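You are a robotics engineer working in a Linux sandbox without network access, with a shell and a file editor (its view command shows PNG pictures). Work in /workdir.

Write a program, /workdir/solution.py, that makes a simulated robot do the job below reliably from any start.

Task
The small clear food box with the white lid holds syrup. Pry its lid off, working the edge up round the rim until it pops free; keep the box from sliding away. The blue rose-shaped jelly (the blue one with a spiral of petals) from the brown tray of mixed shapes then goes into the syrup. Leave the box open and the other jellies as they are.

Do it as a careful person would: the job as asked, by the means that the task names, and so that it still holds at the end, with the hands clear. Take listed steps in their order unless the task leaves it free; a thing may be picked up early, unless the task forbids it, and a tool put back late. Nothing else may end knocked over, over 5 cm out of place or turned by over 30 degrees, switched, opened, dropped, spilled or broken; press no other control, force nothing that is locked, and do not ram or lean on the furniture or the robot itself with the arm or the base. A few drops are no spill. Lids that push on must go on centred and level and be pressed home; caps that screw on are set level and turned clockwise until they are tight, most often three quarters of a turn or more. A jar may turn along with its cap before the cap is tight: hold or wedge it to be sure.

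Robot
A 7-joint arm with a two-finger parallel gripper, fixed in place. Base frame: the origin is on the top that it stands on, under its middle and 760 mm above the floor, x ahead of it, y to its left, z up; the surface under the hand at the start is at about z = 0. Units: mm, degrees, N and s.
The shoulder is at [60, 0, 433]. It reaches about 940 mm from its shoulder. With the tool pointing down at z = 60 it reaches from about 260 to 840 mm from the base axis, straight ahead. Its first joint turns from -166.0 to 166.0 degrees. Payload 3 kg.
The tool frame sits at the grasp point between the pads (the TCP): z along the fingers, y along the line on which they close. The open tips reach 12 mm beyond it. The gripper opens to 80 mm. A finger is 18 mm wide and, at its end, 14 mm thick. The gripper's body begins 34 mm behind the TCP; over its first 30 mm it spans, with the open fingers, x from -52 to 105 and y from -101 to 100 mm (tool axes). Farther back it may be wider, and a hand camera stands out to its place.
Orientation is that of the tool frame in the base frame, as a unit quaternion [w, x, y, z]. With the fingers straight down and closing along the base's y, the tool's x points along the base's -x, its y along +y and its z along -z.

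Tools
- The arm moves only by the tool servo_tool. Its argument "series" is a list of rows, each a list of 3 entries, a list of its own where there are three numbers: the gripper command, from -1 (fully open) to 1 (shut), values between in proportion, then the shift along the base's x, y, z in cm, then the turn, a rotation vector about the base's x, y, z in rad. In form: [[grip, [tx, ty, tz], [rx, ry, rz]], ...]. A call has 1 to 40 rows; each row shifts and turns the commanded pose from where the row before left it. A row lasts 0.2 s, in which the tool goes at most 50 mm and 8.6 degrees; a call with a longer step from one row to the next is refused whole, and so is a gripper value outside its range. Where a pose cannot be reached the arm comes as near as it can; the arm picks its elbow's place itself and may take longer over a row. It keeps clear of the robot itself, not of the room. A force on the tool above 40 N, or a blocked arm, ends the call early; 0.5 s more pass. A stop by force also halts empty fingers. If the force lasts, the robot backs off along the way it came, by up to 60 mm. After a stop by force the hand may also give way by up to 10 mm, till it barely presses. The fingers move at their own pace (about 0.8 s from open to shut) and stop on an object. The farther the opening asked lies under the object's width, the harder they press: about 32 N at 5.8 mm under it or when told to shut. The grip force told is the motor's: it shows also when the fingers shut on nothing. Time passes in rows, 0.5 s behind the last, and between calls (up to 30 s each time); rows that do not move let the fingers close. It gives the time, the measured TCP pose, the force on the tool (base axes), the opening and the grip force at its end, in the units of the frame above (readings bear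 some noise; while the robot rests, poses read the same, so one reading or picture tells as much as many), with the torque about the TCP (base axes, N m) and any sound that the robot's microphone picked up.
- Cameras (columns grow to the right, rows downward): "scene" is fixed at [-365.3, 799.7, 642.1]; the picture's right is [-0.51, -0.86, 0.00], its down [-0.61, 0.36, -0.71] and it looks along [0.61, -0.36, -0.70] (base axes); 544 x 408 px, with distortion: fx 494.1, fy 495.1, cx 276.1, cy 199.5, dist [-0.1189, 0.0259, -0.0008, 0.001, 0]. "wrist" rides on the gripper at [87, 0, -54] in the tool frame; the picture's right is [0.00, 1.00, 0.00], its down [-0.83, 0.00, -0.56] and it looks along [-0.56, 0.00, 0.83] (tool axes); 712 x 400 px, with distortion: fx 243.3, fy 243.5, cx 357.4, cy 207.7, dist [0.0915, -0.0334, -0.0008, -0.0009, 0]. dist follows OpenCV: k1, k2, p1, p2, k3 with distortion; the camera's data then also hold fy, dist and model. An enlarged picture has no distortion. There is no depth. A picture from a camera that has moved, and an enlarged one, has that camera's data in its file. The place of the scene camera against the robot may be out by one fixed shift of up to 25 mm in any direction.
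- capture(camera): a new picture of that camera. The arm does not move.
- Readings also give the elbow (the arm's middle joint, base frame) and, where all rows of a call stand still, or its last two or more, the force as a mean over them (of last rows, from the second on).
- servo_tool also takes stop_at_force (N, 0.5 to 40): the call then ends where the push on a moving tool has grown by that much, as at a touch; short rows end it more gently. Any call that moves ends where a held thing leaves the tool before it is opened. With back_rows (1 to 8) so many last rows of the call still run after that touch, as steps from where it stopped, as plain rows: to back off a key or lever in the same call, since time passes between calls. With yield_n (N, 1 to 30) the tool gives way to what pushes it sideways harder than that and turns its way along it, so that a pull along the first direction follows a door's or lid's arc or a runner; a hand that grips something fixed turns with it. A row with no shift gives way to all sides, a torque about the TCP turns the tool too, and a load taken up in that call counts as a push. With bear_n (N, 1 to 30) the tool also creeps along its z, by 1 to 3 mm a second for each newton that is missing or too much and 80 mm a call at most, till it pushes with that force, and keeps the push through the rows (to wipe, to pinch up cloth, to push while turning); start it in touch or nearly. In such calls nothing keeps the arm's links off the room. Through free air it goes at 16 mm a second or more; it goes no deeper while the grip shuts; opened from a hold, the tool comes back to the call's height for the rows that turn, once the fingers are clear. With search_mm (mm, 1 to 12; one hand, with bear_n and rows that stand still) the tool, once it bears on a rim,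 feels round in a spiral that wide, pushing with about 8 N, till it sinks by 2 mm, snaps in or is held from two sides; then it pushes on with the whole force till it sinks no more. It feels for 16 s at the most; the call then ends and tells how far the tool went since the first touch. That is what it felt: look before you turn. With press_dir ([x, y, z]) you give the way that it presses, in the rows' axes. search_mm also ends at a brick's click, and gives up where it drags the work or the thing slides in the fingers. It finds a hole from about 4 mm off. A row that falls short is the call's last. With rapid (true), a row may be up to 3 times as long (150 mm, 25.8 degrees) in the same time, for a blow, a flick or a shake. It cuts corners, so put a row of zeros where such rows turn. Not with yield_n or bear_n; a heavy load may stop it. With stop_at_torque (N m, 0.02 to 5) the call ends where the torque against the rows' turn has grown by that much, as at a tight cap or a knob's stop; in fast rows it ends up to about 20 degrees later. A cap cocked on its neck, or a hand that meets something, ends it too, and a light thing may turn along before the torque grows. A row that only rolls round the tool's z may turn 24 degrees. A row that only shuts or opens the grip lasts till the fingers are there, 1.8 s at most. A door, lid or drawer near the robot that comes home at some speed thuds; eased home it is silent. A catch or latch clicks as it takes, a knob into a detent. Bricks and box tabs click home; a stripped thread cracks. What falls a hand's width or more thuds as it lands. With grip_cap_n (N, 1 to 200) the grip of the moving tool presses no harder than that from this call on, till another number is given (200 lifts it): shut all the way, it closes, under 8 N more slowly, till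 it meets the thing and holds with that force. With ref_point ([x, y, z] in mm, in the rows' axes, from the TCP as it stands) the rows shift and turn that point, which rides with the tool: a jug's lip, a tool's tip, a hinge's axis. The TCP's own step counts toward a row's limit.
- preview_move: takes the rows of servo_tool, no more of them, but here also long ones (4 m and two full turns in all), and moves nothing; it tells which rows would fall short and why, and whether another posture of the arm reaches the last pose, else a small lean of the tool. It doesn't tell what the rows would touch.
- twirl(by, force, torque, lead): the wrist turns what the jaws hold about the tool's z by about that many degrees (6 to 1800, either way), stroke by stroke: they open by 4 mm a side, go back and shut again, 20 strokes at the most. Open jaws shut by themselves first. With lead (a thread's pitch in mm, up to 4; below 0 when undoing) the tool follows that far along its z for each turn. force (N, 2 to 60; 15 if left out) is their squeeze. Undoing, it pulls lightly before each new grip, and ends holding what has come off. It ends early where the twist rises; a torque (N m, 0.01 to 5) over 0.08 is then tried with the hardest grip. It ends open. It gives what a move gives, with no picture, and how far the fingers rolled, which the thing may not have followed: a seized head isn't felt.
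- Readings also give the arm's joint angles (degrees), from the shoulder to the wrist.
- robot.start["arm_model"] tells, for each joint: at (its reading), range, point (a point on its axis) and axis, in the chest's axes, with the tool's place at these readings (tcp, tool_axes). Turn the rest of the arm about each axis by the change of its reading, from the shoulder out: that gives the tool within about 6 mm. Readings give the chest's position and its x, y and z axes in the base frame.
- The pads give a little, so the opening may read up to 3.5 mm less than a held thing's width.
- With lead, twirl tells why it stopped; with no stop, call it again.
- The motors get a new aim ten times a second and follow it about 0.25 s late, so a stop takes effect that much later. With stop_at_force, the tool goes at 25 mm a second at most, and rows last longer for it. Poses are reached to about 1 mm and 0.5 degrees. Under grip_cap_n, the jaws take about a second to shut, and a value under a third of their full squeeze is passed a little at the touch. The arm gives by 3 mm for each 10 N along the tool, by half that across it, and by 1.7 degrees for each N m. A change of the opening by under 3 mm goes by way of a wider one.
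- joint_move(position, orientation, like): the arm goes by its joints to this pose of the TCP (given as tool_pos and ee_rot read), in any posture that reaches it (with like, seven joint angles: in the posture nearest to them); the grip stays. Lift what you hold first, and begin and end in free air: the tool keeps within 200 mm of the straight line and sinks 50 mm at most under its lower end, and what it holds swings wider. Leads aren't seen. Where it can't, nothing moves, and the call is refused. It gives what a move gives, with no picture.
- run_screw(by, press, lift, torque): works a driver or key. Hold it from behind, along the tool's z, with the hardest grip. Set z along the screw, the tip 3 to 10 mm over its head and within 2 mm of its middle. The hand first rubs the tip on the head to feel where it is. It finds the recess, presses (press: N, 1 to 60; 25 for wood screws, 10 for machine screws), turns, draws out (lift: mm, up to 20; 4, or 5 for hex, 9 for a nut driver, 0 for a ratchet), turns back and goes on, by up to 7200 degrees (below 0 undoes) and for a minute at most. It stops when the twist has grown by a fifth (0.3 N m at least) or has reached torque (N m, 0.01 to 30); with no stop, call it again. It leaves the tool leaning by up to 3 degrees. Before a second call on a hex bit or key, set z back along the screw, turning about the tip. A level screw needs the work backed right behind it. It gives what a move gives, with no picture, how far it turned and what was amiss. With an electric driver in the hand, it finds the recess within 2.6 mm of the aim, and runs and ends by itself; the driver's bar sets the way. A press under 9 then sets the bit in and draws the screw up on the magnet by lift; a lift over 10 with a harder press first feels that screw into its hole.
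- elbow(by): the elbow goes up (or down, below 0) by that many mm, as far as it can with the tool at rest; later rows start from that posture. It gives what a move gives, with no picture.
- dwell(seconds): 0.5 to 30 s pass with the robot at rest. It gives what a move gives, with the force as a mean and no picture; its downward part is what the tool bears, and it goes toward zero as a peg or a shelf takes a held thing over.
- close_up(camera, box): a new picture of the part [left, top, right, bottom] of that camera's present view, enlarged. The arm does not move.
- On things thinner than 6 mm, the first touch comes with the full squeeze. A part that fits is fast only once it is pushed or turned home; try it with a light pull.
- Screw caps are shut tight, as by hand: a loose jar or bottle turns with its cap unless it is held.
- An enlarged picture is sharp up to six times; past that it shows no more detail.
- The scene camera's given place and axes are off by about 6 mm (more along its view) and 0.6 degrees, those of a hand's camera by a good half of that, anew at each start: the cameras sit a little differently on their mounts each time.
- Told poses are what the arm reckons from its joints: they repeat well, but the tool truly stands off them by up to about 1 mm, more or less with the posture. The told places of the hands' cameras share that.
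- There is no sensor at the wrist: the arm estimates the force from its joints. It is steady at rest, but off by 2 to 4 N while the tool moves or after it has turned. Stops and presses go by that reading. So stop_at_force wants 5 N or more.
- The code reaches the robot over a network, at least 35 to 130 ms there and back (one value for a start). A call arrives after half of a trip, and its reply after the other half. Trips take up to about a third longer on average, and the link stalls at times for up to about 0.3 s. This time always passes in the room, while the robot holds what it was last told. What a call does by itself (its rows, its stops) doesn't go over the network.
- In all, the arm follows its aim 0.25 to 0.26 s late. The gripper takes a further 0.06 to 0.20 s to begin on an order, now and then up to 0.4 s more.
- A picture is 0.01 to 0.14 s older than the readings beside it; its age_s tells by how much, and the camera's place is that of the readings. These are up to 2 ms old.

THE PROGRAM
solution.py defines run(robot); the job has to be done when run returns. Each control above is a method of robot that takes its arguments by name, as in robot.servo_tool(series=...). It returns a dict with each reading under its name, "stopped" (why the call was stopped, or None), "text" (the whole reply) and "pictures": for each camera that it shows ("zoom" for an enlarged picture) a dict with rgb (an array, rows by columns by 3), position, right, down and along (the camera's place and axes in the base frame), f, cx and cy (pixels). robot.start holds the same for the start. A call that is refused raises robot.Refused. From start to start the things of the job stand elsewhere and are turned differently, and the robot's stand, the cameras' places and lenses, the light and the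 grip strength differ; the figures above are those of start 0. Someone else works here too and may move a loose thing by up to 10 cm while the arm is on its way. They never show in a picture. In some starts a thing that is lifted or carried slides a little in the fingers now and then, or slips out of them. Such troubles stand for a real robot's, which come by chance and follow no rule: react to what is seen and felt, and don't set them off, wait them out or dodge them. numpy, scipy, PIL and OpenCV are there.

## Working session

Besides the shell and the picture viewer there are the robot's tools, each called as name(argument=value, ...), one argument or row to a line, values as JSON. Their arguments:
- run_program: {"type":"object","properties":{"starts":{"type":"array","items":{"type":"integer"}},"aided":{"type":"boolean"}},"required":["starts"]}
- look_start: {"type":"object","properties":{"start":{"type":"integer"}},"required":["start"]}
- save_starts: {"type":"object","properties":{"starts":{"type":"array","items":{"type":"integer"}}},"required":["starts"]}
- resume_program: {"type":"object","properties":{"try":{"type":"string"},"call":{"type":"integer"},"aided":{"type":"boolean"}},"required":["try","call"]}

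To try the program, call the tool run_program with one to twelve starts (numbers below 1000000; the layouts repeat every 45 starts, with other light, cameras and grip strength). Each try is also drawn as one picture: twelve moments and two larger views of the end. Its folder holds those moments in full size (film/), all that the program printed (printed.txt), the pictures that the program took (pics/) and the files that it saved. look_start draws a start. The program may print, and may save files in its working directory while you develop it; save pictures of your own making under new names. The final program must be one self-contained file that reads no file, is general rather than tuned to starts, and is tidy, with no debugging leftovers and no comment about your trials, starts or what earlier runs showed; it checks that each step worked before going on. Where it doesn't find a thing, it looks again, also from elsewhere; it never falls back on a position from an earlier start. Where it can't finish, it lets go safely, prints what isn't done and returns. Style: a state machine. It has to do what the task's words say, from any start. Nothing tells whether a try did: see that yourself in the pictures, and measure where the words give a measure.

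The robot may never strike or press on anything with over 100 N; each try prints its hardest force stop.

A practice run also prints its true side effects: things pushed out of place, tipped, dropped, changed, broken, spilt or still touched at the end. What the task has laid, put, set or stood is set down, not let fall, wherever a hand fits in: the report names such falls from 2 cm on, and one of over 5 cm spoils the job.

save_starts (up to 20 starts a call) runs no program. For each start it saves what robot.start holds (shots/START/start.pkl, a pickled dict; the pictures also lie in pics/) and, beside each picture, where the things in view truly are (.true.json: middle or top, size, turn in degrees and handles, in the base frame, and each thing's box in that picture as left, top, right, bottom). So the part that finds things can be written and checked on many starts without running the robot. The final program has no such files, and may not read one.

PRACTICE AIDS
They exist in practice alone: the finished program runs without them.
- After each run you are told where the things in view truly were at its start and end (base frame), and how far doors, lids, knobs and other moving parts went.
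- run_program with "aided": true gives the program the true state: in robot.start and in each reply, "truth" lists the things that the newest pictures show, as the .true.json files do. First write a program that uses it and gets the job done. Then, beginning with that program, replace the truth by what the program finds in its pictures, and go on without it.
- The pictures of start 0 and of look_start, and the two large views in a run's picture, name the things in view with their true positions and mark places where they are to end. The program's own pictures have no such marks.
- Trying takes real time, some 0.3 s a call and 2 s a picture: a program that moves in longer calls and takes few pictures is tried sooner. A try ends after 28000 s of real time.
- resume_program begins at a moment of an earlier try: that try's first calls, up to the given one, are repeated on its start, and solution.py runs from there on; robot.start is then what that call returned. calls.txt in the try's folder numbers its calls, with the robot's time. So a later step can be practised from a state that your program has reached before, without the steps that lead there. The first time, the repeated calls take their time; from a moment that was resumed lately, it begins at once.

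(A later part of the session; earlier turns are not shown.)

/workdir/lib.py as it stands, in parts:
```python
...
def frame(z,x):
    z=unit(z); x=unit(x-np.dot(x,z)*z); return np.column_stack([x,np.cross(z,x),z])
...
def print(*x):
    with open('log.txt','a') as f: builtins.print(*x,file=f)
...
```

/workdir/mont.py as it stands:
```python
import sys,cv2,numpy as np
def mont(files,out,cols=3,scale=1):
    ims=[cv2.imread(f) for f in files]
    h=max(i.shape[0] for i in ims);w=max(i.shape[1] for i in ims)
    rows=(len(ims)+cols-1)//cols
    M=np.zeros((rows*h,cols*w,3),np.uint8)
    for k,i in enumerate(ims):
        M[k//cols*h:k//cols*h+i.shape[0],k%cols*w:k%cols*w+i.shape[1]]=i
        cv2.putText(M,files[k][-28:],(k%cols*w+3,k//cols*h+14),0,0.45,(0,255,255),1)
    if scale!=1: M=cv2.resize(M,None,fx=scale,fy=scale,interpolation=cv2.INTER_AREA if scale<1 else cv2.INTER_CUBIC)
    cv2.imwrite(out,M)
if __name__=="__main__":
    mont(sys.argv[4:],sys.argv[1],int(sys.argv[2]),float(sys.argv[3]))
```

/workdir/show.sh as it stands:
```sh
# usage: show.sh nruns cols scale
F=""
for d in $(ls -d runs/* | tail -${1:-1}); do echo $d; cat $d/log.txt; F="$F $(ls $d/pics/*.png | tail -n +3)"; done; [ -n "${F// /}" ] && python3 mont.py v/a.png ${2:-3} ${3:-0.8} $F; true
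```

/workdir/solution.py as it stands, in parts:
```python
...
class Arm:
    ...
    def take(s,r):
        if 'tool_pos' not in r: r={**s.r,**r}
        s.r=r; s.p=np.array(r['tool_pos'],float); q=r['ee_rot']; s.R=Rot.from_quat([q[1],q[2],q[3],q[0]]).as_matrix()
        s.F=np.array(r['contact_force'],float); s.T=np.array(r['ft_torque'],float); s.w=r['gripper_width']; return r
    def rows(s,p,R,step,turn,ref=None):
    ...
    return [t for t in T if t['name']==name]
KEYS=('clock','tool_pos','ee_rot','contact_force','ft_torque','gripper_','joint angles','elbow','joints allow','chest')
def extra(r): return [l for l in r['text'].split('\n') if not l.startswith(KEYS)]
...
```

View /workdir/v/a.png

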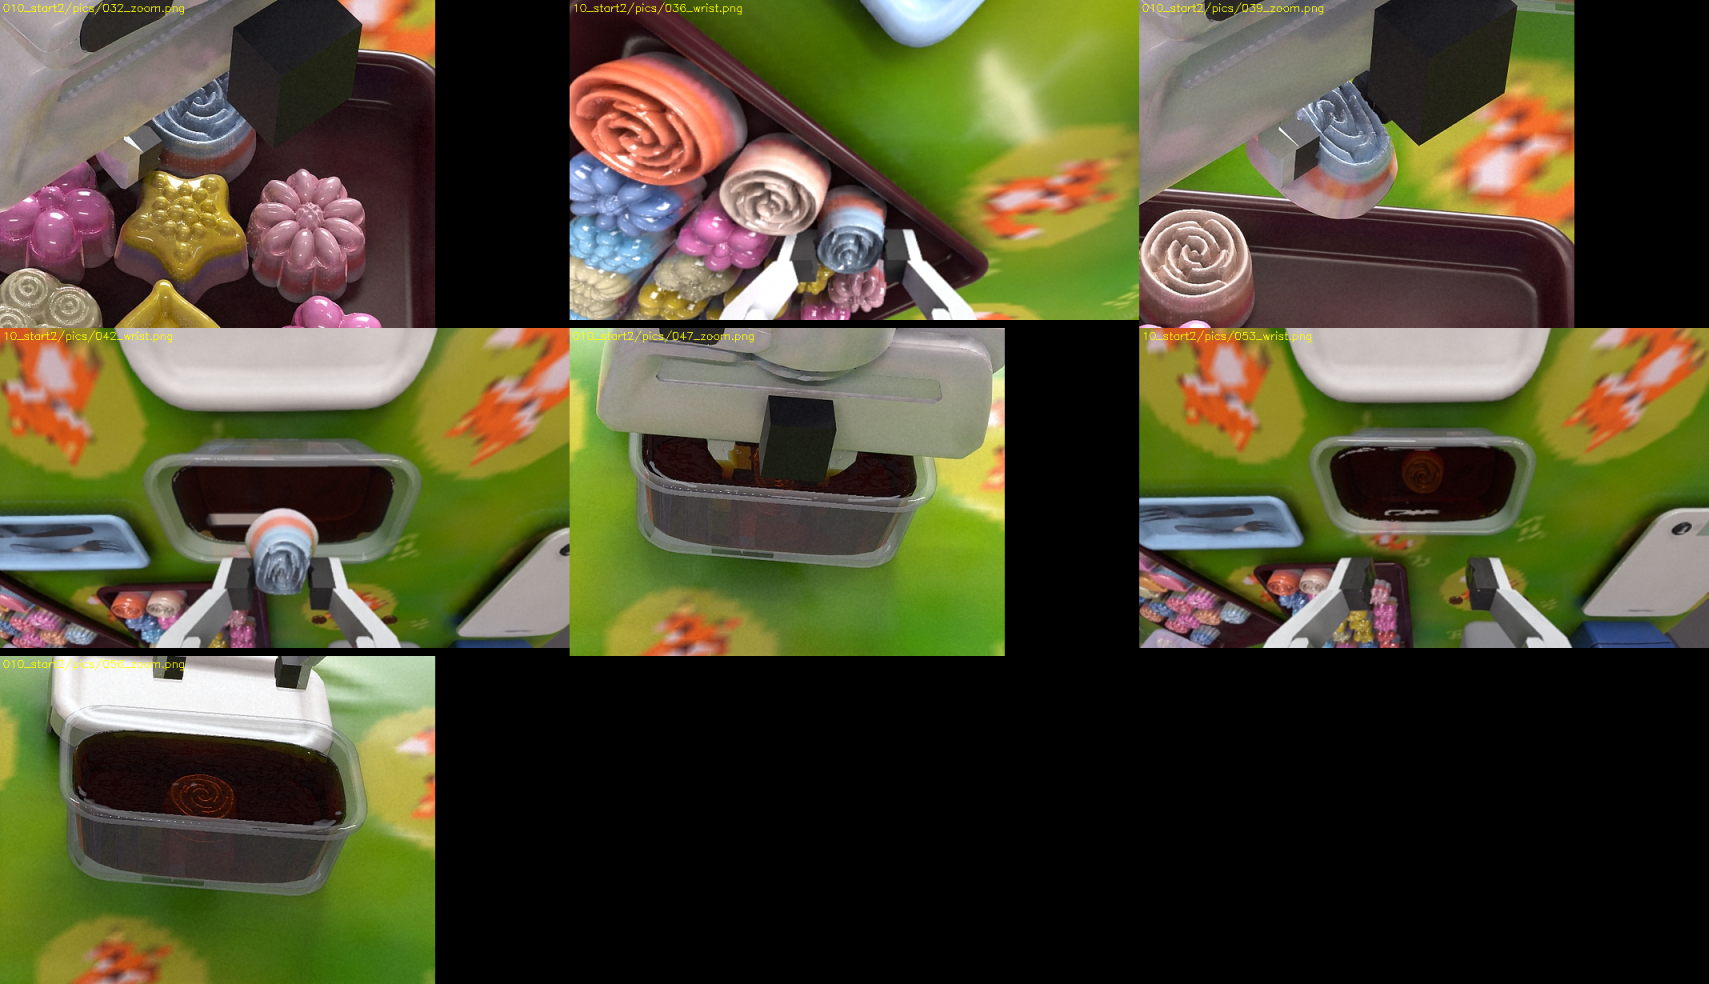

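```bash
cd /workdir; mkdir -p src; cat > src/a_head.py <<'E'
"""Pry the lid off the syrup box and set the blue rose jelly into the syrup.

Lengths are in mm, angles in degrees and forces in N, all in the base frame.
"""
from dataclasses import dataclass

import cv2
import numpy as np
from scipy import ndimage
from scipy.spatial.transform import Rotation

UP = np.array([0.0, 0.0, 1.0])

# The lid, as it sits on the box: a raised edge round a sunken middle, a skirt below.
LID_LENGTH, LID_WIDTH, LID_CORNER = 170.0, 98.0, 30.0
LID_TOP, LID_SHOULDER, LID_PANEL, LID_HEM = 68.0, 65.0, 64.0, 51.0
LID_EDGE = 11.0
LID_FLAP = 58.0

# The box and the surface of the syrup in it.
BOX_LENGTH, BOX_WIDTH, BOX_TOP, BOX_FLOOR = 162.0, 90.0, 61.0, 5.0
SYRUP_LENGTH, SYRUP_WIDTH, SYRUP_TOP = 140.0, 70.0, 47.0

# A jelly on its tray.
JELLY_RADIUS, JELLY_FACE, JELLY_TOP = 19.0, 24.0, 27.0
TRAY_FLOOR, TRAY_RIM = 4.0, 17.0

# The hand.
TIP = 12.0
FINGER_WIDTH, FINGER_THICKNESS = 19.0, 15.0
CAMERA_OUT = 87.0


# ---------------------------------------------------------------- geometry

def heading(angle):
    """The level unit vector at this angle from the base's x axis."""
    return np.array([np.cos(np.radians(angle)), np.sin(np.radians(angle))])


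def angle_of(vector):
    return float(np.degrees(np.arctan2(vector[1], vector[0])))


def wrap(angle, period=360.0):
    return (angle + period / 2) % period - period / 2


def distance(a, b):
    return float(np.linalg.norm(np.asarray(a) - np.asarray(b)))


def at_height(xy, z):
    xy = np.asarray(xy, float)
    return np.concatenate([xy, np.broadcast_to(z, xy.shape[:-1])[..., None]], axis=-1)


@dataclass
class Oblong:
    """Where the lid or the box stands; rise is how far it is above its usual height."""
    centre: np.ndarray
    yaw: float
    rise: float = 0.0
    score: float = 0.0

    @property
    def axes(self):
        return np.array([heading(self.yaw), heading(self.yaw + 90)])

    def point(self, along, across):
        return self.centre + np.array([along, across]) @ self.axes


E
cat > src/b_see.py <<'E'
# ------------------------------------------------------------------ seeing

class View:
    """One picture with its camera."""

    def __init__(self, picture):
        self.rgb = np.asarray(picture["rgb"], np.float32)
        self.eye = np.asarray(picture["position"], float)
        self.axes = np.array([picture[key] for key in ("right", "down", "along")], float)
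        self.focal = np.array([picture["f"], picture.get("fy", picture["f"])])
        self.middle = np.array([picture["cx"], picture["cy"]])
        self.dist = picture.get("dist", np.zeros(5))
        self.size = np.array(self.rgb.shape[1::-1])

    def project(self, points):
        """The pixels of these points, and which of them lie in the picture."""
        local = (points - self.eye) @ self.axes.T
        depth = np.maximum(local[..., 2], 1.0)
        x, y = local[..., 0] / depth, local[..., 1] / depth
        k1, k2, p1, p2, k3 = self.dist
        r2 = x * x + y * y
        gain = 1 + r2 * (k1 + r2 * (k2 + r2 * k3))
        bent = np.stack([x * gain + 2 * p1 * x * y + p2 * (r2 + 2 * x * x),
                         y * gain + p1 * (r2 + 2 * y * y) + 2 * p2 * x * y], axis=-1)
        pixels = bent * self.focal + self.middle
        in_lens = r2 < 1.3 * np.sum((np.maximum(self.middle, self.size - self.middle) / self.focal) ** 2)
        seen = in_lens & (depth > 1) & np.all((pixels >= 0) & (pixels <= self.size - 1), axis=-1)
        return pixels, seen

    def sample(self, points):
        """The colours at a two-dimensional array of points; black where they are out of view."""
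        pixels, seen = self.project(points)
        pixels = np.where(seen[..., None], pixels, -9).astype(np.float32)
        return cv2.remap(self.rgb, pixels, None, cv2.INTER_LINEAR), seen

    def pixel_size(self, point):
        return distance(point, self.eye) / self.focal[0]


class Grid:
    """A square patch of the table, as seen from straight above."""

    def __init__(self, centre, half, cell):
        steps = np.arange(-round(half / cell), round(half / cell) + 1) * cell
        self.cell = cell
        self.offsets = np.stack(np.meshgrid(steps, steps), axis=-1)
        self.xy = self.offsets + centre

    def paint(self, view, z):
        return view.sample(at_height(self.xy, z))

    def place(self, column_row):
        return self.xy[0, 0] + np.asarray(column_row) * self.cell

    def read(self, image, xy):
        cells = (np.asarray(xy) - self.xy[0, 0]) / self.cell
        return ndimage.map_coordinates(image, [cells[..., 1], cells[..., 0]], order=1)

    def disc(self, diameter):
        size = int(diameter / self.cell) | 1
        return cv2.getStructuringElement(cv2.MORPH_ELLIPSE, (size, size))

    def opened(self, mask, diameter):
        return cv2.morphologyEx(mask.astype(np.uint8), cv2.MORPH_OPEN, self.disc(diameter))

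    def room(self, blocked):
        """The distance to the nearest blocked cell; negative inside what is blocked."""
        blocked = blocked.astype(np.uint8)
        outside = cv2.distanceTransform(1 - blocked, cv2.DIST_L2, 5)
        inside = cv2.distanceTransform(blocked, cv2.DIST_L2, 5)
        return np.clip(outside - inside, -1e4, 1e4) * self.cell

    def oblongs(self, mask, least_area):
        """Each patch of the mask as (pose, length, width, share of its rectangle it fills)."""
        contours, _ = cv2.findContours(mask, cv2.RETR_LIST, cv2.CHAIN_APPROX_SIMPLE)
        for contour in contours:
            area = -cv2.contourArea(contour, oriented=True)
            if area * self.cell ** 2 < least_area:
                continue
            middle, (length, width), yaw = cv2.minAreaRect(contour)
            if length < width:
                length, width, yaw = width, length, yaw + 90
            yield (Oblong(self.place(middle), yaw), (length + 1) * self.cell,
                   (width + 1) * self.cell, area / (length * width))


def whole_table():
    return Grid(np.array([300.0, 0.0]), 1050, 3.0)


def lid_outline():
    """Points round the lid in its own axes, and their outward normals."""
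    a, b = LID_LENGTH / 2 - LID_CORNER, LID_WIDTH / 2 - LID_CORNER
    corners = np.array([[a, b], [-a, b], [-a, -b], [a, -b], [a, b]])
    cores, normals = [], []
    for side in range(4):
        for angle in np.linspace(0, 90, 9, endpoint=False):
            cores.append(corners[side])
            normals.append(heading(90 * side + angle))
        count = int(distance(corners[side], corners[side + 1]) / 5)
        cores.extend(np.linspace(corners[side], corners[side + 1], count, endpoint=False))
        normals.extend([heading(90 * side + 90)] * count)
    return np.array(cores) + LID_CORNER * np.array(normals), np.array(normals)


def fit_lid(view, guess):
    """Pull the lid's outline onto the edges in the picture; score is the share that fits."""
    local, local_normals = lid_outline()
    lid = Oblong(guess.centre.copy(), guess.yaw, guess.rise)
    pixel = view.pixel_size(at_height(lid.centre, LID_TOP))
    tolerance = max(1.5, 1.3 * pixel)
    for span in (16, 12, 8, 6, 5, 5):
        points, normals = lid.centre + local @ lid.axes, local_normals @ lid.axes
        slant = np.sum((points - view.eye[:2]) * normals, axis=1)
        heights = np.where(slant < 0, LID_HEM, LID_SHOULDER) + lid.rise
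        behind_flap = (slant < 0) & (np.abs(local[:, 1]) < LID_FLAP / 2)
        shifts = np.arange(-span - pixel, span + pixel, 0.5)
        probes = points[:, None] + shifts[None, :, None] * normals[:, None]
        colours, seen = view.sample(at_height(probes, heights[:, None]))
        whiteness = np.sqrt(colours.min(axis=2))
        fall = -ndimage.gaussian_filter1d(whiteness, max(1.0, 1.4 * pixel), axis=1, order=1)
        misses = shifts[fall.argmax(axis=1)]
        usable = seen.all(axis=1) & ~behind_flap
        edges = usable & (fall.max(axis=1) * max(pixel, 0.7) > 0.15)
        if edges.sum() < 20:
            return Oblong(lid.centre, lid.yaw)
        arms = points - lid.centre
        slopes = np.column_stack([normals,
                                  np.radians(arms[:, 0] * normals[:, 1] - arms[:, 1] * normals[:, 0]),
                                  slant / (view.eye[2] - heights)])
        change = np.zeros(4)
        for _ in range(6):
            weights = edges / (1 + ((misses - slopes @ change) / max(tolerance, span / 4)) ** 2) ** 2
            weighted = slopes.T * weights
            change = np.linalg.solve(weighted @ slopes + 0.05 * np.eye(4), weighted @ misses)
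        lid = Oblong(lid.centre + change[:2], lid.yaw + change[2], lid.rise + change[3])
    fitting = edges & (np.abs(misses - slopes @ change) < tolerance)
    face = lid.centre + (np.linspace(0.1, 0.8, 6)[:, None, None] * local) @ lid.axes
    colours, seen = view.sample(at_height(face, LID_PANEL + lid.rise))
    white = (colours.min(axis=2) > 0.7 * colours.max(axis=2)) & (colours.min(axis=2) > 70)
    lid.score = fitting.sum() / max(usable.sum(), 0.7 * len(local)) * white.sum() / max(seen.sum(), 1)
    return lid


def find_lids(view, grid):
    """All that looks like the lid in this part of the table, the best first."""
    colours, _ = grid.paint(view, LID_SHOULDER)
    whiteness = colours.min(axis=2)
    pale = whiteness > 0.72 * colours.max(axis=2)
    lids = []
    for level in range(80, 250, 15):
        mask = grid.opened(pale & (whiteness > level), 15)
        for guess, length, width, fill in grid.oblongs(mask, 5000):
            known = any(distance(guess.centre, lid.centre) < 30 and lid.score > 0.8 for lid in lids)
            if 115 < length < 220 and 60 < width < 150 and fill > 0.7 and not known:
                lids.append(fit_lid(view, guess))
    return best_apart([lid for lid in lids if lid.score > 0.4], 60)


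def best_apart(finds, spacing):
    """The finds by falling score, without those that lie close to a better one."""
    kept = []
    for find in sorted(finds, key=lambda find: -find.score):
        if all(distance(find.centre, other.centre) > spacing for other in kept):
            kept.append(find)
    return kept


E
cat > t_lid.py <<'E'
import pickle,json,glob,time,sys
exec(open('src/a_head.py').read()+open('src/b_see.py').read())
G=whole_table()
for i in sorted(int(p.split('/')[1]) for p in glob.glob('shots/*')):
    s=pickle.load(open(f'shots/{i}/start.pkl','rb'))
    t=json.load(open(f'shots/{i}/pics/000_scene.true.json'))['things'][0]
    o=[]
    for c in('scene','wrist'):
        t0=time.time(); L=find_lids(View(s['pictures'][c]),G)
        o.append(c[0]+' '+' '.join(f"[e{distance(l.centre,t['centre'][:2]):.0f} y{wrap(l.yaw-t['yaw'],180):.0f} r{l.rise:.0f} s{l.score:.2f}]" for l in L))
    print(i,' | '.join(o),f'{time.time()-t0:.1f}s', np.round(np.array(s['chest position'])+s['arm_model']['point'][0]) if i%10==0 else '')
E
python3 t_lid.py
```

```text
0 s [e5 y-0 r7 s0.96] | w  0.1s [ 60.  -0. 433.]
1 s [e23 y-0 r22 s0.99] | w [e0 y0 r6 s1.00] [e463 y-90 r1 s0.54] [e164 y0 r6 s0.42] 0.2s 
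2 s [e20 y-1 r46 s0.99] | w [e6 y-0 r4 s1.00] 0.1s 
3 s [e9 y1 r13 s0.99] [e402 y1 r8 s0.72] | w [e180 y89 r23 s0.57] 0.1s 
4 s [e18 y0 r39 s1.00] [e486 y2 r4 s0.41] | w [e7 y-0 r4 s1.00] [e287 y89 r28 s0.64] 0.2s 
5 s [e10 y-0 r22 s1.00] [e535 y3 r-47 s0.78] | w [e5 y0 r8 s0.99] 0.1s 
6 s [e16 y-1 r20 s0.99] [e203 y-1 r-10 s0.43] | w [e2 y-0 r2 s0.95] 0.1s 
7 s [e4 y0 r21 s1.00] [e293 y89 r17 s0.52] | w [e12 y0 r7 s0.66] [e266 y90 r-14 s0.59] [e512 y82 r-7 s0.43] 0.2s 
8 s [e2 y-0 r30 s1.00] [e636 y-0 r-38 s0.70] | w  0.1s 
9 s [e3 y-0 r10 s0.98] [e223 y-0 r27 s0.72] [e652 y-37 r62 s0.68] [e778 y-64 r-41 s0.50] [e386 y0 r2 s0.41] | w [e239 y89 r49 s0.84] [e439 y1 r-3 s0.45] 0.2s 
10 s [e9 y0 r14 s0.94] | w  0.1s [ 60.   0. 433.]
11 s [e6 y0 r21 s1.00] [e549 y-37 r39 s0.67] | w [e2 y-0 r1 s1.00] 0.1s 
12 s [e2 y-0 r21 s1.00] [e690 y90 r38 s0.64] [e362 y1 r-11 s0.49] [e764 y-68 r-37 s0.45] [e429 y0 r-15 s0.41] | w [e161 y-90 r33 s0.62] [e371 y1 r-13 s0.42] 0.2s 
13 s [e4 y-0 r14 s0.98] [e389 y1 r19 s0.41] | w [e746 y-1 r16 s0.43] 0.1s 
14 s [e8 y0 r30 s0.94] [e543 y-90 r-8 s0.41] | w [e12 y-0 r13 s0.92] 0.1s 
15 s [e4 y0 r23 s0.96] [e225 y-0 r-16 s0.60] | w  0.1s 
16 s [e3 y0 r5 s0.99] [e369 y0 r0 s0.73] [e254 y1 r-15 s0.45] | w  0.1s 
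17 s [e7 y-0 r19 s1.00] | w [e8 y0 r6 s0.73] [e154 y89 r22 s0.55] 0.3s 
18 s [e4 y-1 r21 s1.00] [e310 y1 r17 s0.46] | w [e348 y-90 r26 s0.61] [e44 y9 r14 s0.55] [e370 y1 r13 s0.42] 0.3s 
19 s [e6 y-0 r19 s0.98] | w [e402 y89 r21 s0.65] 0.1s 
20 s [e9 y-0 r19 s1.00] [e404 y5 r-11 s0.43] | w [e5 y-0 r2 s0.71] 0.2s [ 60.   0. 433.]
21 s [e4 y0 r12 s0.94] | w [e264 y89 r39 s0.88] [e24 y-1 r10 s0.64] 0.2s 
22 s [e8 y0 r18 s1.00] | w  0.1s 
23 s [e11 y0 r34 s1.00] [e272 y2 r39 s0.41] | w [e11 y-0 r13 s0.98] [e269 y89 r6 s0.58] 0.2s 
24 s [e10 y-0 r12 s1.00] [e656 y-36 r-15 s0.83] [e447 y0 r-7 s0.43] | w  0.1s 
25 s [e5 y-0 r15 s0.98] | w [e6 y0 r1 s1.00] [e345 y90 r33 s0.57] [e719 y-42 r21 s0.52] 0.1s 
26 s [e6 y0 r25 s0.96] | w [e4 y-0 r10 s0.97] 0.1s 
27 s [e17 y-0 r41 s0.92] | w [e3 y0 r7 s1.00] [e761 y-36 r-12 s0.62] 0.1s 
28 s [e18 y0 r35 s0.99] | w [e5 y-0 r4 s0.96] 0.1s 
29 s [e8 y-0 r23 s0.98] [e861 y-36 r-74 s0.73] | w [e219 y89 r-2 s0.50] 0.1s 
```

```bash
cd /workdir; cat > src/d_hand.py <<'E'
# ------------------------------------------------------------------ moving

class Blocked(Exception):
    """A move through free air did not arrive."""


class Hand:
    """Moves the tool, whose pose is kept as position, facing and lean.

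    facing is the heading of the tool's camera side, counted on past a full turn as the wrist
    winds up. lean is a level rotation vector that tips the tool away from straight down.
    """

    WRIST_REACH, WRIST_BACK, WRIST_SIDE = 704.0, 207.0, 88.0
    LEAST_TWIST, MOST_TWIST = -105.0, 185.0
    STILL = [0.0, 0.0, 0.0]

    def __init__(self, robot):
        self.robot = robot
        self.reading = robot.start
        self.sounds = []
        self.opening = 80.0
        self.shoulder = np.add(robot.start["chest position"], robot.start["arm_model"]["point"][0])
        self.adopt_measured_pose()

    @property
    def measured(self):
        return np.array(self.reading["tool_pos"], float)

    @property
    def width(self):
        return self.reading["gripper_width"]

    @staticmethod
    def attitude(facing, lean):
        down = Rotation.from_euler("xz", [180, facing], degrees=True)
        return Rotation.from_rotvec([*lean, 0], degrees=True) * down

    def adopt_measured_pose(self):
        w, x, y, z = self.reading["ee_rot"]
        tool = Rotation.from_quat([x, y, z, w])
        tip, _ = Rotation.align_vectors([tool.apply(UP)], [-UP])
        self.position = self.measured
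        self.lean = tip.as_rotvec(degrees=True)[:2]
        wound = self.inward(self.position) - self.reading["joint angles"][6]
        self.facing = wound + wrap(angle_of((tip.inv() * tool).apply([1, 0, 0])) - wound)

    def inward(self, position):
        """The facing that puts the camera on the robot's side, with the wrist not twisted."""
        return angle_of(position[:2] - self.shoulder[:2]) + 180

    def choose_facing(self, position, facing, period=360.0, near=None):
        """Of the facings that repeat with this period, the nearest that the wrist allows."""
        inward = self.inward(position)
        twists = wrap(facing - inward, period) + period * np.arange(-2, 3)
        excess = np.abs(twists - np.clip(twists, self.LEAST_TWIST, self.MOST_TWIST))
        wanted = 0.0 if near is None else near - inward
        return inward + twists[np.argmin(np.abs(twists - wanted) + 100 * excess)]

    def reaches(self, position, angle):
        """Whether the arm gets there with the fingers leaning outward by this angle."""
        cos, sin = heading(angle)
        out = distance(position[:2], self.shoulder[:2]) - self.WRIST_BACK * sin - self.WRIST_SIDE * cos
        up = position[2] - self.shoulder[2] + self.WRIST_BACK * cos - self.WRIST_SIDE * sin
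        return np.hypot(out, up) <= self.WRIST_REACH

    def least_lean(self, position):
        """The least outward lean that gets the tool there; infinite if none does."""
        return next((angle for angle in range(41) if self.reaches(position, angle)), np.inf)

    def outward(self, position, angle):
        return angle * heading(self.inward(position) + 90)

    def run(self, rows, **options):
        """Run the rows; tell whether they ran to their end."""
        for first in range(0, len(rows), 40):
            self.reading = self.robot.servo_tool(series=rows[first:first + 40], **options)
            for line in self.reading["text"].splitlines():
                if line.startswith("heard"):
                    self.sounds += line.replace(",", " ").split()[1:]
            if self.reading["stopped"]:
                return False
        return True

    def row(self, shift=STILL, turn=STILL):
        return [1 - self.opening / 40, [float(v) / 10 for v in shift], [float(v) for v in turn]]

    def move(self, position, facing=None, lean=None, speed=150.0, **options):
        """Go straight to this pose; tell whether the tool got there."""
        start = np.array([*self.position, self.facing, *self.lean])
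        end = np.array([*position, self.facing if facing is None else facing,
                        *(self.lean if lean is None else lean)])
        count = int(max(distance(start[:3], end[:3]) / (0.2 * speed), distance(start[3:], end[3:]) / 7.5)) + 1
        poses = np.linspace(start, end, count + 1)
        attitudes = [self.attitude(pose[3], pose[4:]) for pose in poses]
        rows = [self.row(poses[i + 1, :3] - poses[i, :3], (attitudes[i + 1] * attitudes[i].inv()).as_rotvec())
                for i in range(count)]
        if self.run(rows, **options) and distance(self.measured, position) < 5:
            self.position, self.facing, self.lean = end[:3], end[3], end[4:]
            return True
        self.adopt_measured_pose()
        return False

    def lower_to_touch(self, z, speed=10.0):
        """Go down until something is touched or z is reached; give the height reached."""
        self.move(at_height(self.position[:2], z), speed=speed, stop_at_force=5)
        return self.measured[2]

    def fly(self, position, facing=None, speed=150.0):
        """Go through free air, leaning no more than the reach needs and staying within it."""
        position = np.array(position, float)
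        while self.least_lean(position) > 35:
            position[:2] += 5 * heading(self.inward(position))
        if not self.move(position, facing, self.outward(position, self.least_lean(position)), speed):
            raise Blocked(self.reading["stopped"] or "the arm fell short of its aim")

    def grip(self, opening, force=200):
        self.opening = opening
        if not self.run([self.row()] * 3, grip_cap_n=force):
            self.adopt_measured_pose()

    def look(self, camera="wrist"):
        return View(self.robot.capture(camera=camera)["pictures"][camera])

    def look_closer(self, view, point, radius):
        """An enlarged picture round this point of the wrist camera's present view."""
        rim = point + radius * at_height([heading(a) for a in range(0, 360, 30)], 0.0)
        pixels, _ = view.project(rim)
        low = np.clip(pixels.min(axis=0), 0, view.size - 21)
        high = np.clip(pixels.max(axis=0), low + 20, view.size - 1)
        reply = self.robot.close_up(camera="wrist", box=[int(v) for v in (*low, *high)])
        return View(reply["pictures"]["zoom"])


E
cat > dbg.py <<'E'
import builtins, pickle
np.set_printoptions(precision=1, suppress=True, linewidth=200)
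def log(*x):
    with open('log.txt','a') as f: builtins.print(*x,file=f)
KEYS=('clock','tool_pos','ee_rot','contact_force','ft_torque','gripper_','joint angles','elbow','joints allow','chest','mean force')
def things(r,name): return [t for t in r.get('truth') or [] if t['name']==name]
def st(h,tag='',names=('food box','lid')):
    r=h.reading; o=[]
    for n in names:
        for t in things(r,n)[:1]: o.append(f"{n[-3:]} {t['centre']} {t.get('yaw','')} t{t.get('tilt','')} z{t.get('foot_top_z',t.get('top_z'))}")
    log(tag,r['clock'],h.measured,'lean',round(np.linalg.norm(h.lean)),'Fz',r['contact_force'][2],'w',h.width,'|',' | '.join(o).replace('.0','').replace(', ',','),[l[:60] for l in r['text'].split('\n') if not l.startswith(KEYS)] or '')
E
cat > e2.py <<'E'
def run(robot):
    h=Hand(robot); V={}
    b=things(robot.start,'food box')[0]; j=np.array(things(robot.start,'rose jelly')[0]['centre'][:2])
    c=np.array(b['centre'][:2]); f=h.choose_facing(c,b['yaw'],180); lid=Oblong(c,f+180)
    h.fly(at_height(lid.point(-130,0),330),f); st(h,'wide'); h.look()
    h.fly(at_height(lid.point(-40,0),170),f); st(h,'close'); h.look()
    along=0 if h.least_lean(at_height(c,76))==0 else -42
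    side=1
    e=lid.point(along,side*43.5); h.opening=32
    lean=h.outward(e,h.least_lean(at_height(e,74)))
    h.move(at_height(e,95),f,lean); h.look()
    h.lower_to_touch(70); st(h,'touch'); h.grip(0); st(h,'grip')
    p0=h.position.copy()
    for k in range(8):
        d=heading(lid.yaw+side*(150-40*k)); span=np.abs(lid.axes@d)@[65,30]
        tilt=np.degrees((1.5+0.7*k)/(2*span))*np.array([d[1],-d[0]])
        foot=at_height(c-span*d,0.)
        h.move(foot+Rotation.from_rotvec([*tilt,0],degrees=True).apply(p0-foot)+0.6*k*UP,lean=lean+tilt,speed=4); st(h,f'pry{k}')
        if 'pop' in h.sounds: break
    h.move(p0+15*UP,lean=lean,speed=15); st(h,'up')
    e2=e+side*115*lid.axes[1]
    h.move(at_height(e2,h.position[2]),speed=50); st(h,'side')
    if np.linalg.norm(lean)>0: e2=e2-40*lid.axes[0]; h.move(at_height(e2,h.position[2]),speed=50)
    h.move(at_height(e2,50),speed=40); h.lower_to_touch(22); st(h,'down'); h.grip(32); st(h)
    h.move(at_height(e2,120))
    h.opening=80
    h.fly(at_height(lid.point(-40,0),170),f); h.look()
    fj=h.inward(j)
    h.fly(at_height(j+40*heading(fj),300),fj); h.look()
    for ff in (fj-60,fj+120):
        h.fly(at_height(j-35*heading(ff),160),ff); v=h.look(); h.look_closer(v,at_height(j,24),62); st(h,'rose',())
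    g=h.choose_facing(j,b['yaw']+132.3,180,near=h.facing); h.opening=45
    h.fly(at_height(j,55),g); h.look()
    h.lower_to_touch(20); st(h,'jtouch',('rose jelly',))
    h.move(h.position+0.5*UP)
    h.grip(0,3); st(h,'jgrip',('rose jelly',))
    h.move(at_height(j,100),speed=30); st(h,'jup',('rose jelly',)); h.look()
    g=h.choose_facing(c,lid.yaw+90,180,near=h.facing)
    e=lid.point(0 if along==0 else -15,0)
    h.fly(at_height(e,115),g,speed=100); h.look(); st(h,'over',('rose jelly','food box'))
    ang=min(35,h.least_lean(at_height(e,66))); z=64-34/heading(ang)[0]+66*np.tan(np.radians(ang))
    h.move(at_height(e,105),lean=h.outward(e,ang))
    h.lower_to_touch(max(z,34),20); st(h,'in',('rose jelly','food box')); h.look('scene')
    h.grip(43); st(h,'open',('rose jelly','food box'))
    h.move(at_height(e,120),speed=30); st(h,'out',('rose jelly','food box'));v=h.look(); h.look_closer(v,at_height(c,30),85)
E
cat src/a_head.py src/b_see.py src/d_hand.py dbg.py e2.py > solution.py
```

```text
(no output)
```

run_program(
  starts=[21,6],
  aided=true,
)

```text
start 21: the program ran to its end; ended at 66 s after 43 calls; force stops 0; side effects: none; picture: runs/011_start21/film.png
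truly, at the start (base frame, mm): food box middle [925.0, -50.0, 30.0], turned 180.0 degrees; rose jelly middle [617.0, -308.0, 13.0]; blossom jelly middle [389.0, -351.0, 11.0]; blossom jelly middle [372.0, -402.0, 11.0]; blossom jelly middle [415.0, -397.0, 11.0]; blossom jelly middle [347.0, -365.0, 11.0]; leaf jelly middle [373.0, -303.0, 13.0]; blossom jelly middle [330.0, -416.0, 11.0]; leaf jelly middle [336.0, -309.0, 13.0]; blossom jelly middle [305.0, -379.0, 11.0]; leaf tray middle [332.0, -385.0, 9.0], turned -153.0 degrees; leaf jelly middle [308.0, -329.0, 13.0]; leaf jelly middle [350.0, -258.0, 13.0]; blossom jelly middle [292.0, -437.0, 11.0]; leaf jelly middle [314.0, -272.0, 13.0]; leaf jelly middle [270.0, -343.0, 13.0]
truly, at the end (base frame, mm): food box middle [925.0, -50.0, 30.0], turned 180.0 degrees; lid middle [886.0, 60.0, 13.0], turned -178.0 degrees; kitchen scale tare button middle [1015.0, -199.0, 19.0], slid to -0.0 (shut 0.0, open 2.0); kitchen scale middle [1070.0, -285.0, 9.0], turned 180.0 degrees; coin middle [895.0, -385.0, 1.0], turned 180.0 degrees; coin middle [862.0, -395.0, 1.0], turned -140.0 degrees; coin middle [785.0, -390.0, 1.0], turned -100.0 degrees; daisy jelly middle [656.0, -346.0, 12.0]; star jelly middle [615.0, -350.0, 13.0]; flower jelly middle [663.0, -391.0, 12.0]; rose jelly middle [573.0, -306.0, 13.0]
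truly, parts that move: kitchen scale tare button slides from 0 (shut) to 2 (open) mm: -0 at the start, -0 to -0 on the way, -0 at the end

start 6: the program crashed; ended at 4 s after 1 calls; force stops 0; side effects: none; picture: runs/011_start6/film.png
truly, at the start (base frame, mm): food box middle [50.0, 552.0, 30.0], turned -90.0 degrees; rose jelly middle [308.0, 617.0, 13.0]; lid middle [50.0, 552.0, 59.0], turned -90.0 degrees
truly, at the end (base frame, mm): food box middle [50.0, 552.0, 30.0], turned -90.0 degrees; rose jelly middle [308.0, 617.0, 13.0]; lid middle [50.0, 552.0, 59.0], turned -90.0 degrees; dessert fork middle [190.0, 468.0, 7.0], turned -88.0 degrees; fork tray middle [201.0, 480.0, 8.0], turned -89.0 degrees; dessert fork middle [213.0, 492.0, 7.0], turned 92.0 degrees
Traceback (most recent call last):
  File "solution.py", line 391, in run
    h.fly(at_height(lid.point(-130,0),330),f); st(h,'wide'); h.look()
    ~~~~~^^^^^^^^^^^^^^^^^^^^^^^^^^^^^^^^^^^^
  File "solution.py", line 356, in fly
    raise Blocked(self.reading["stopped"] or "the arm fell short of its aim")
<run_path>.Blocked: the arm fell short of its aim
```

```bash
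cd /workdir; bash show.sh 2 5 0.5
```

```text
runs/011_start21
wide 4.2 [795.2 -50.1 330.2] lean 0 Fz 0.0 w 80.0 | box [925,-50,30] 180 t0 z[0,61] | lid [925,-50,59] 180 t0 z[51,68] 
close 6.4 [885.4 -50.2 169.7] lean 12 Fz -1.4 w 80.0 | box [925,-50,30] 180 t0 z[0,61] | lid [925,-50,59] 180 t0 z[51,68] 
touch 10.6 [883.6  -6.5  78.1] lean 17 Fz 0.5 w 32.2 | box [925,-50,30] 180 t0 z[0,61] | lid [925,-50,59] 180 t0 z[51,68] ['stopped in row 11: the force on the tool changed by as much ']
grip 12.2 [883.8  -7.   78.2] lean 17 Fz 0.0 w 10.8 | box [925,-50,30] 180 t0 z[0,61] | lid [925,-50,59] 180 t0 z[51,68] 
pry0 13.2 [884.   -5.9  78.3] lean 16 Fz -2.0 w 10.8 | box [925,-49,30] 179 t0 z[0,61] | lid [925,-49,59] 179 t0 z[51,68] 
pry1 14.5 [884.5  -7.6  81.4] lean 17 Fz -1.3 w 10.8 | box [925,-50,30] 180 t0 z[0,61] | lid [926,-50,62] 180 t0 z[53,71] ['heard: pop']
up 16.1 [884.1  -6.4  92.6] lean 17 Fz -0.1 w 10.8 | box [925,-50,30] 180 t0 z[0,61] | lid [925,-49,74] 180 t1 z[65,84] 
side 19.1 [882.9 109.1  92.4] lean 17 Fz -0.3 w 10.8 | box [925,-50,30] 180 t0 z[0,61] | lid [924,66,75] 180 t1 z[64,85] 
down 25.1 [843.3 108.6  34.7] lean 17 Fz 1.0 w 10.8 | box [925,-50,30] 180 t0 z[0,61] | lid [885,66,14] -180 t4 z[0,28] ['stopped in row 10: the force on the tool changed by as much ']
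 26.7 [843.3 108.6  34.9] lean 17 Fz 0.7 w 31.8 | box [925,-50,30] 180 t0 z[0,61] | lid [886,60,13] -178 t3 z[0,27] 
rose 35.7 [ 618.4 -341.4  159.9] lean 0 Fz -1.3 w 80.0 |  
rose 41.7 [ 616.1 -271.7  159.5] lean 0 Fz 2.7 w 80.0 |  
jtouch 47.6 [ 616.7 -306.2   29.3] lean 0 Fz 0.6 w 44.9 | lly [617,-308,13]  t z27 ['stopped in row 16: the force on the tool changed by as much ']
jgrip 50.4 [ 616.8 -306.1   29.6] lean 0 Fz 0.3 w 34.0 | lly [617,-307,13]  t z28 
jup 53.3 [ 616.4 -307.2   99.6] lean 0 Fz -0.7 w 29.8 | lly [617,-309,82]  t z96 
over 58.0 [908.2 -49.5 115.5] lean 26 Fz -2.4 w 29.8 | lly [916,-51,99]  t z116 | box [925,-50,30] 180 t0 z[0,61] 
in 61.7 [909.3 -50.   69.9] lean 35 Fz 1.3 w 29.8 | lly [919,-52,55]  t z73 | box [925,-50,30] 180 t0 z[0,61] 
open 63.2 [909.3 -50.1  69.8] lean 35 Fz 1.5 w 42.7 | lly [928,-50,14]  t z28 | box [925,-50,30] 180 t0 z[0,61] 
out 65.6 [909.  -50.7 121.3] lean 35 Fz 0.5 w 42.7 | lly [928,-50,14]  t z28 | box [925,-50,30] 180 t0 z[0,61] 
runs/011_start6cat: runs/011_start6/log.txt: No such file or directory
```

View /workdir/v/a.png

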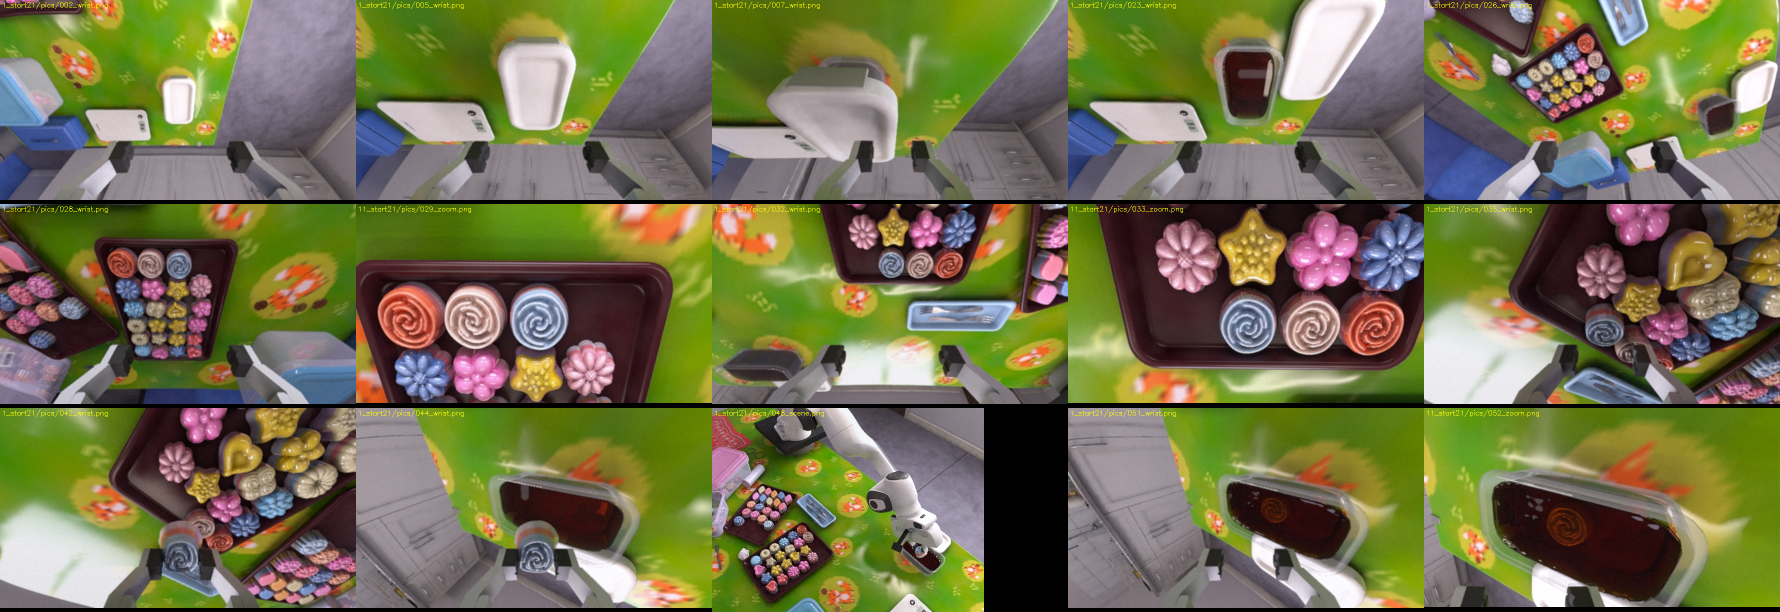

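```bash
cd /workdir; python3 - <<'E'
import pickle
for i in (6,14,26,28,23,1):
    s=pickle.load(open(f'shots/{i}/start.pkl','rb')); print(i,s['tool_pos'],s['joint angles'],s['elbow'])
E
cat >> dbg.py <<'E'
_run=Hand.run
def _run2(self,rows,**k):
    ok=_run(self,rows,**k); r=self.reading
    ex=[l for l in r['text'].split('\n') if not l.startswith(KEYS)]
    with open('moves.txt','a') as f: builtins.print(r['clock'],r['tool_pos'],np.round(r['joint angles']).astype(int),r['contact_force'],r['gripper_width'],r['gripper_force'],ex or '',file=f)
    return ok
Hand.run=_run2
E
cat src/a_head.py src/b_see.py src/d_hand.py dbg.py e2.py > solution.py
```

```text
6 [-259.4, 496.1, 360.6] [12.5, -46.6, 96.7, 111.2, 49.8, 70.9, 91.0] [-187.9, 29.0, 642.9]
14 [-244.7, 503.5, 354.7] [11.6, -53.7, 93.3, 111.2, 56.4, 75.1, 86.0] [-209.0, 29.1, 616.1]
26 [-246.8, 502.5, 354.4] [11.8, -53.5, 93.5, 111.2, 56.3, 74.9, 86.4] [-207.9, 28.2, 616.9]
28 [-199.7, 473.3, 350.9] [126.1, 4.2, -7.4, 126.0, 0.7, 49.9, 118.2] [7.0, 90.8, 742.0]
23 [-132.0, 466.8, 378.5] [53.3, -7.0, 58.2, 131.1, 7.5, 52.9, 106.8] [5.9, 46.0, 751.9]
1 [-9.8, 469.1, 377.2] [46.5, -13.7, 50.9, 136.7, 13.4, 52.7, 88.5] [-3.2, 26.0, 752.0]
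```

run_program(
  starts=[6],
  aided=true,
)

```text
start 6: the program crashed; ended at 4 s after 1 calls; force stops 0; side effects: none; picture: runs/012_start6/film.png
truly, at the start (base frame, mm): food box middle [50.0, 552.0, 30.0], turned -90.0 degrees; rose jelly middle [308.0, 617.0, 13.0]; lid middle [50.0, 552.0, 59.0], turned -90.0 degrees
truly, at the end (base frame, mm): food box middle [50.0, 552.0, 30.0], turned -90.0 degrees; rose jelly middle [308.0, 617.0, 13.0]; lid middle [50.0, 552.0, 59.0], turned -90.0 degrees; dessert fork middle [190.0, 468.0, 7.0], turned -88.0 degrees; fork tray middle [201.0, 480.0, 8.0], turned -89.0 degrees; dessert fork middle [213.0, 492.0, 7.0], turned 92.0 degrees
Traceback (most recent call last):
  File "solution.py", line 398, in run
    h.fly(at_height(lid.point(-130,0),330),f); st(h,'wide'); h.look()
    ~~~~~^^^^^^^^^^^^^^^^^^^^^^^^^^^^^^^^^^^^
  File "solution.py", line 356, in fly
    raise Blocked(self.reading["stopped"] or "the arm fell short of its aim")
<run_path>.Blocked: the arm fell short of its aim
```

```bash
cd /workdir; d=$(ls -d runs/* | tail -1); cat $d/moves.txt; python3 mont.py v/a.png 2 1 $d/film/00* $d/film/11*
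```

```text
3.8 [-41.6, 443.9, 339.0] [  6 -97  72 136  82 107 -12] [0.1, -1.9, -2.3] 79.9 0.0 ["out of reach, approached as far as the arm can: row 10 (row 10: the arm would meet the robot's body; short by 22.0 mm and 6.0 degrees)"]
```

View /workdir/v/a.png

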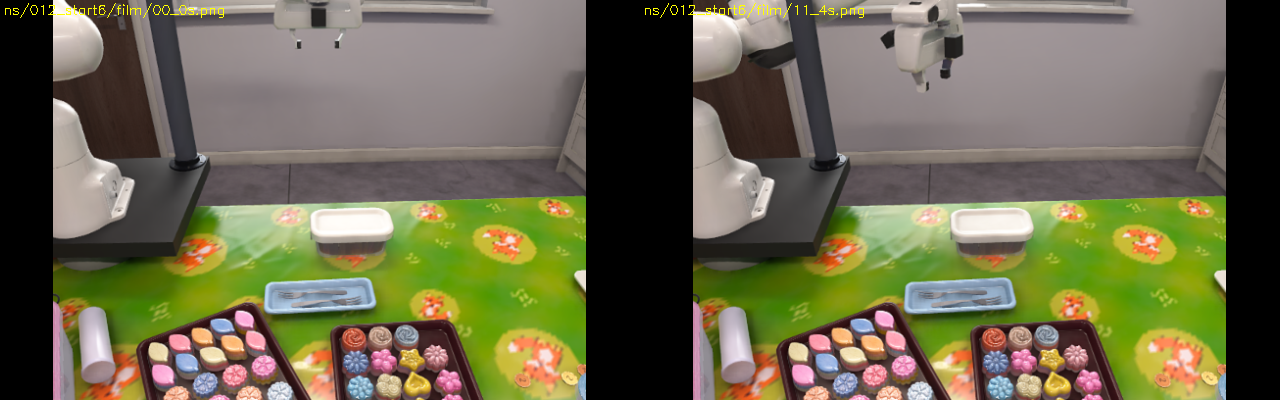

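```bash
cd /workdir; python3 - <<'E'
s=open('src/d_hand.py').read()
old=s[s.index("    def fly("):s.index("    def grip(")]
new='''    def within_reach(self, position):
        """The nearest position that the arm reaches, and the lean it needs there."""
        position = np.array(position, float)
        while self.least_lean(position) > 35:
            position[:2] += 5 * heading(self.inward(position))
        return position, self.outward(position, self.least_lean(position))

    def fly(self, position, facing=None, speed=150.0):
        """Go straight through free air."""
        position, lean = self.within_reach(position)
        if not self.move(position, facing, lean, speed):
            raise Blocked(self.reading["stopped"] or "the arm fell short of its aim")

    def swing(self, position, facing):
        """Go by the joints to a pose high over the table, ending with the elbow up."""
        position, lean = self.within_reach(position)
        x, y, z, w = self.attitude(facing, lean).as_quat().tolist()
        inward = self.inward(position)
        elbow_up = [inward - 180, 25.0, 0.0, 105.0, 0.0, 50.0, float(inward - facing)]
        self.reading = self.robot.joint_move(position=position.tolist(), orientation=[w, x, y, z], like=elbow_up)
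        self.adopt_measured_pose()
        if self.reading["stopped"]:
            raise Blocked(self.reading["stopped"])

'''
open('src/d_hand.py','w').write(s.replace(old,new))
s=open('e2.py').read()
s=s.replace("h.fly(at_height(lid.point(-130,0),330),f)","h.swing(at_height(lid.point(-90,0),330),f)").replace("h.fly(at_height(j+40*heading(fj),300),fj)","h.swing(at_height(j+40*heading(fj),300),fj)")
s=s.replace("    side=1\n","    side=1 if abs(c[0]-50)>1 else -1\n    side=1\n")
s=s.replace("    e2=e+side*115*lid.axes[1]\n","    e2=e+side*108*lid.axes[1]\n")
s+='''
_look=Hand.look
TR=[]
def _look2(self,camera='wrist'):
    r=self.robot.capture(camera=camera); TR.append(r['truth']); pickle.dump(TR,open('truth.pkl','wb')); return View(r['pictures'][camera])
Hand.look=_look2
'''
open('e2.py','w').write(s)
E
cat src/a_head.py src/b_see.py src/d_hand.py dbg.py e2.py > solution.py
```

```text
(no output)
```

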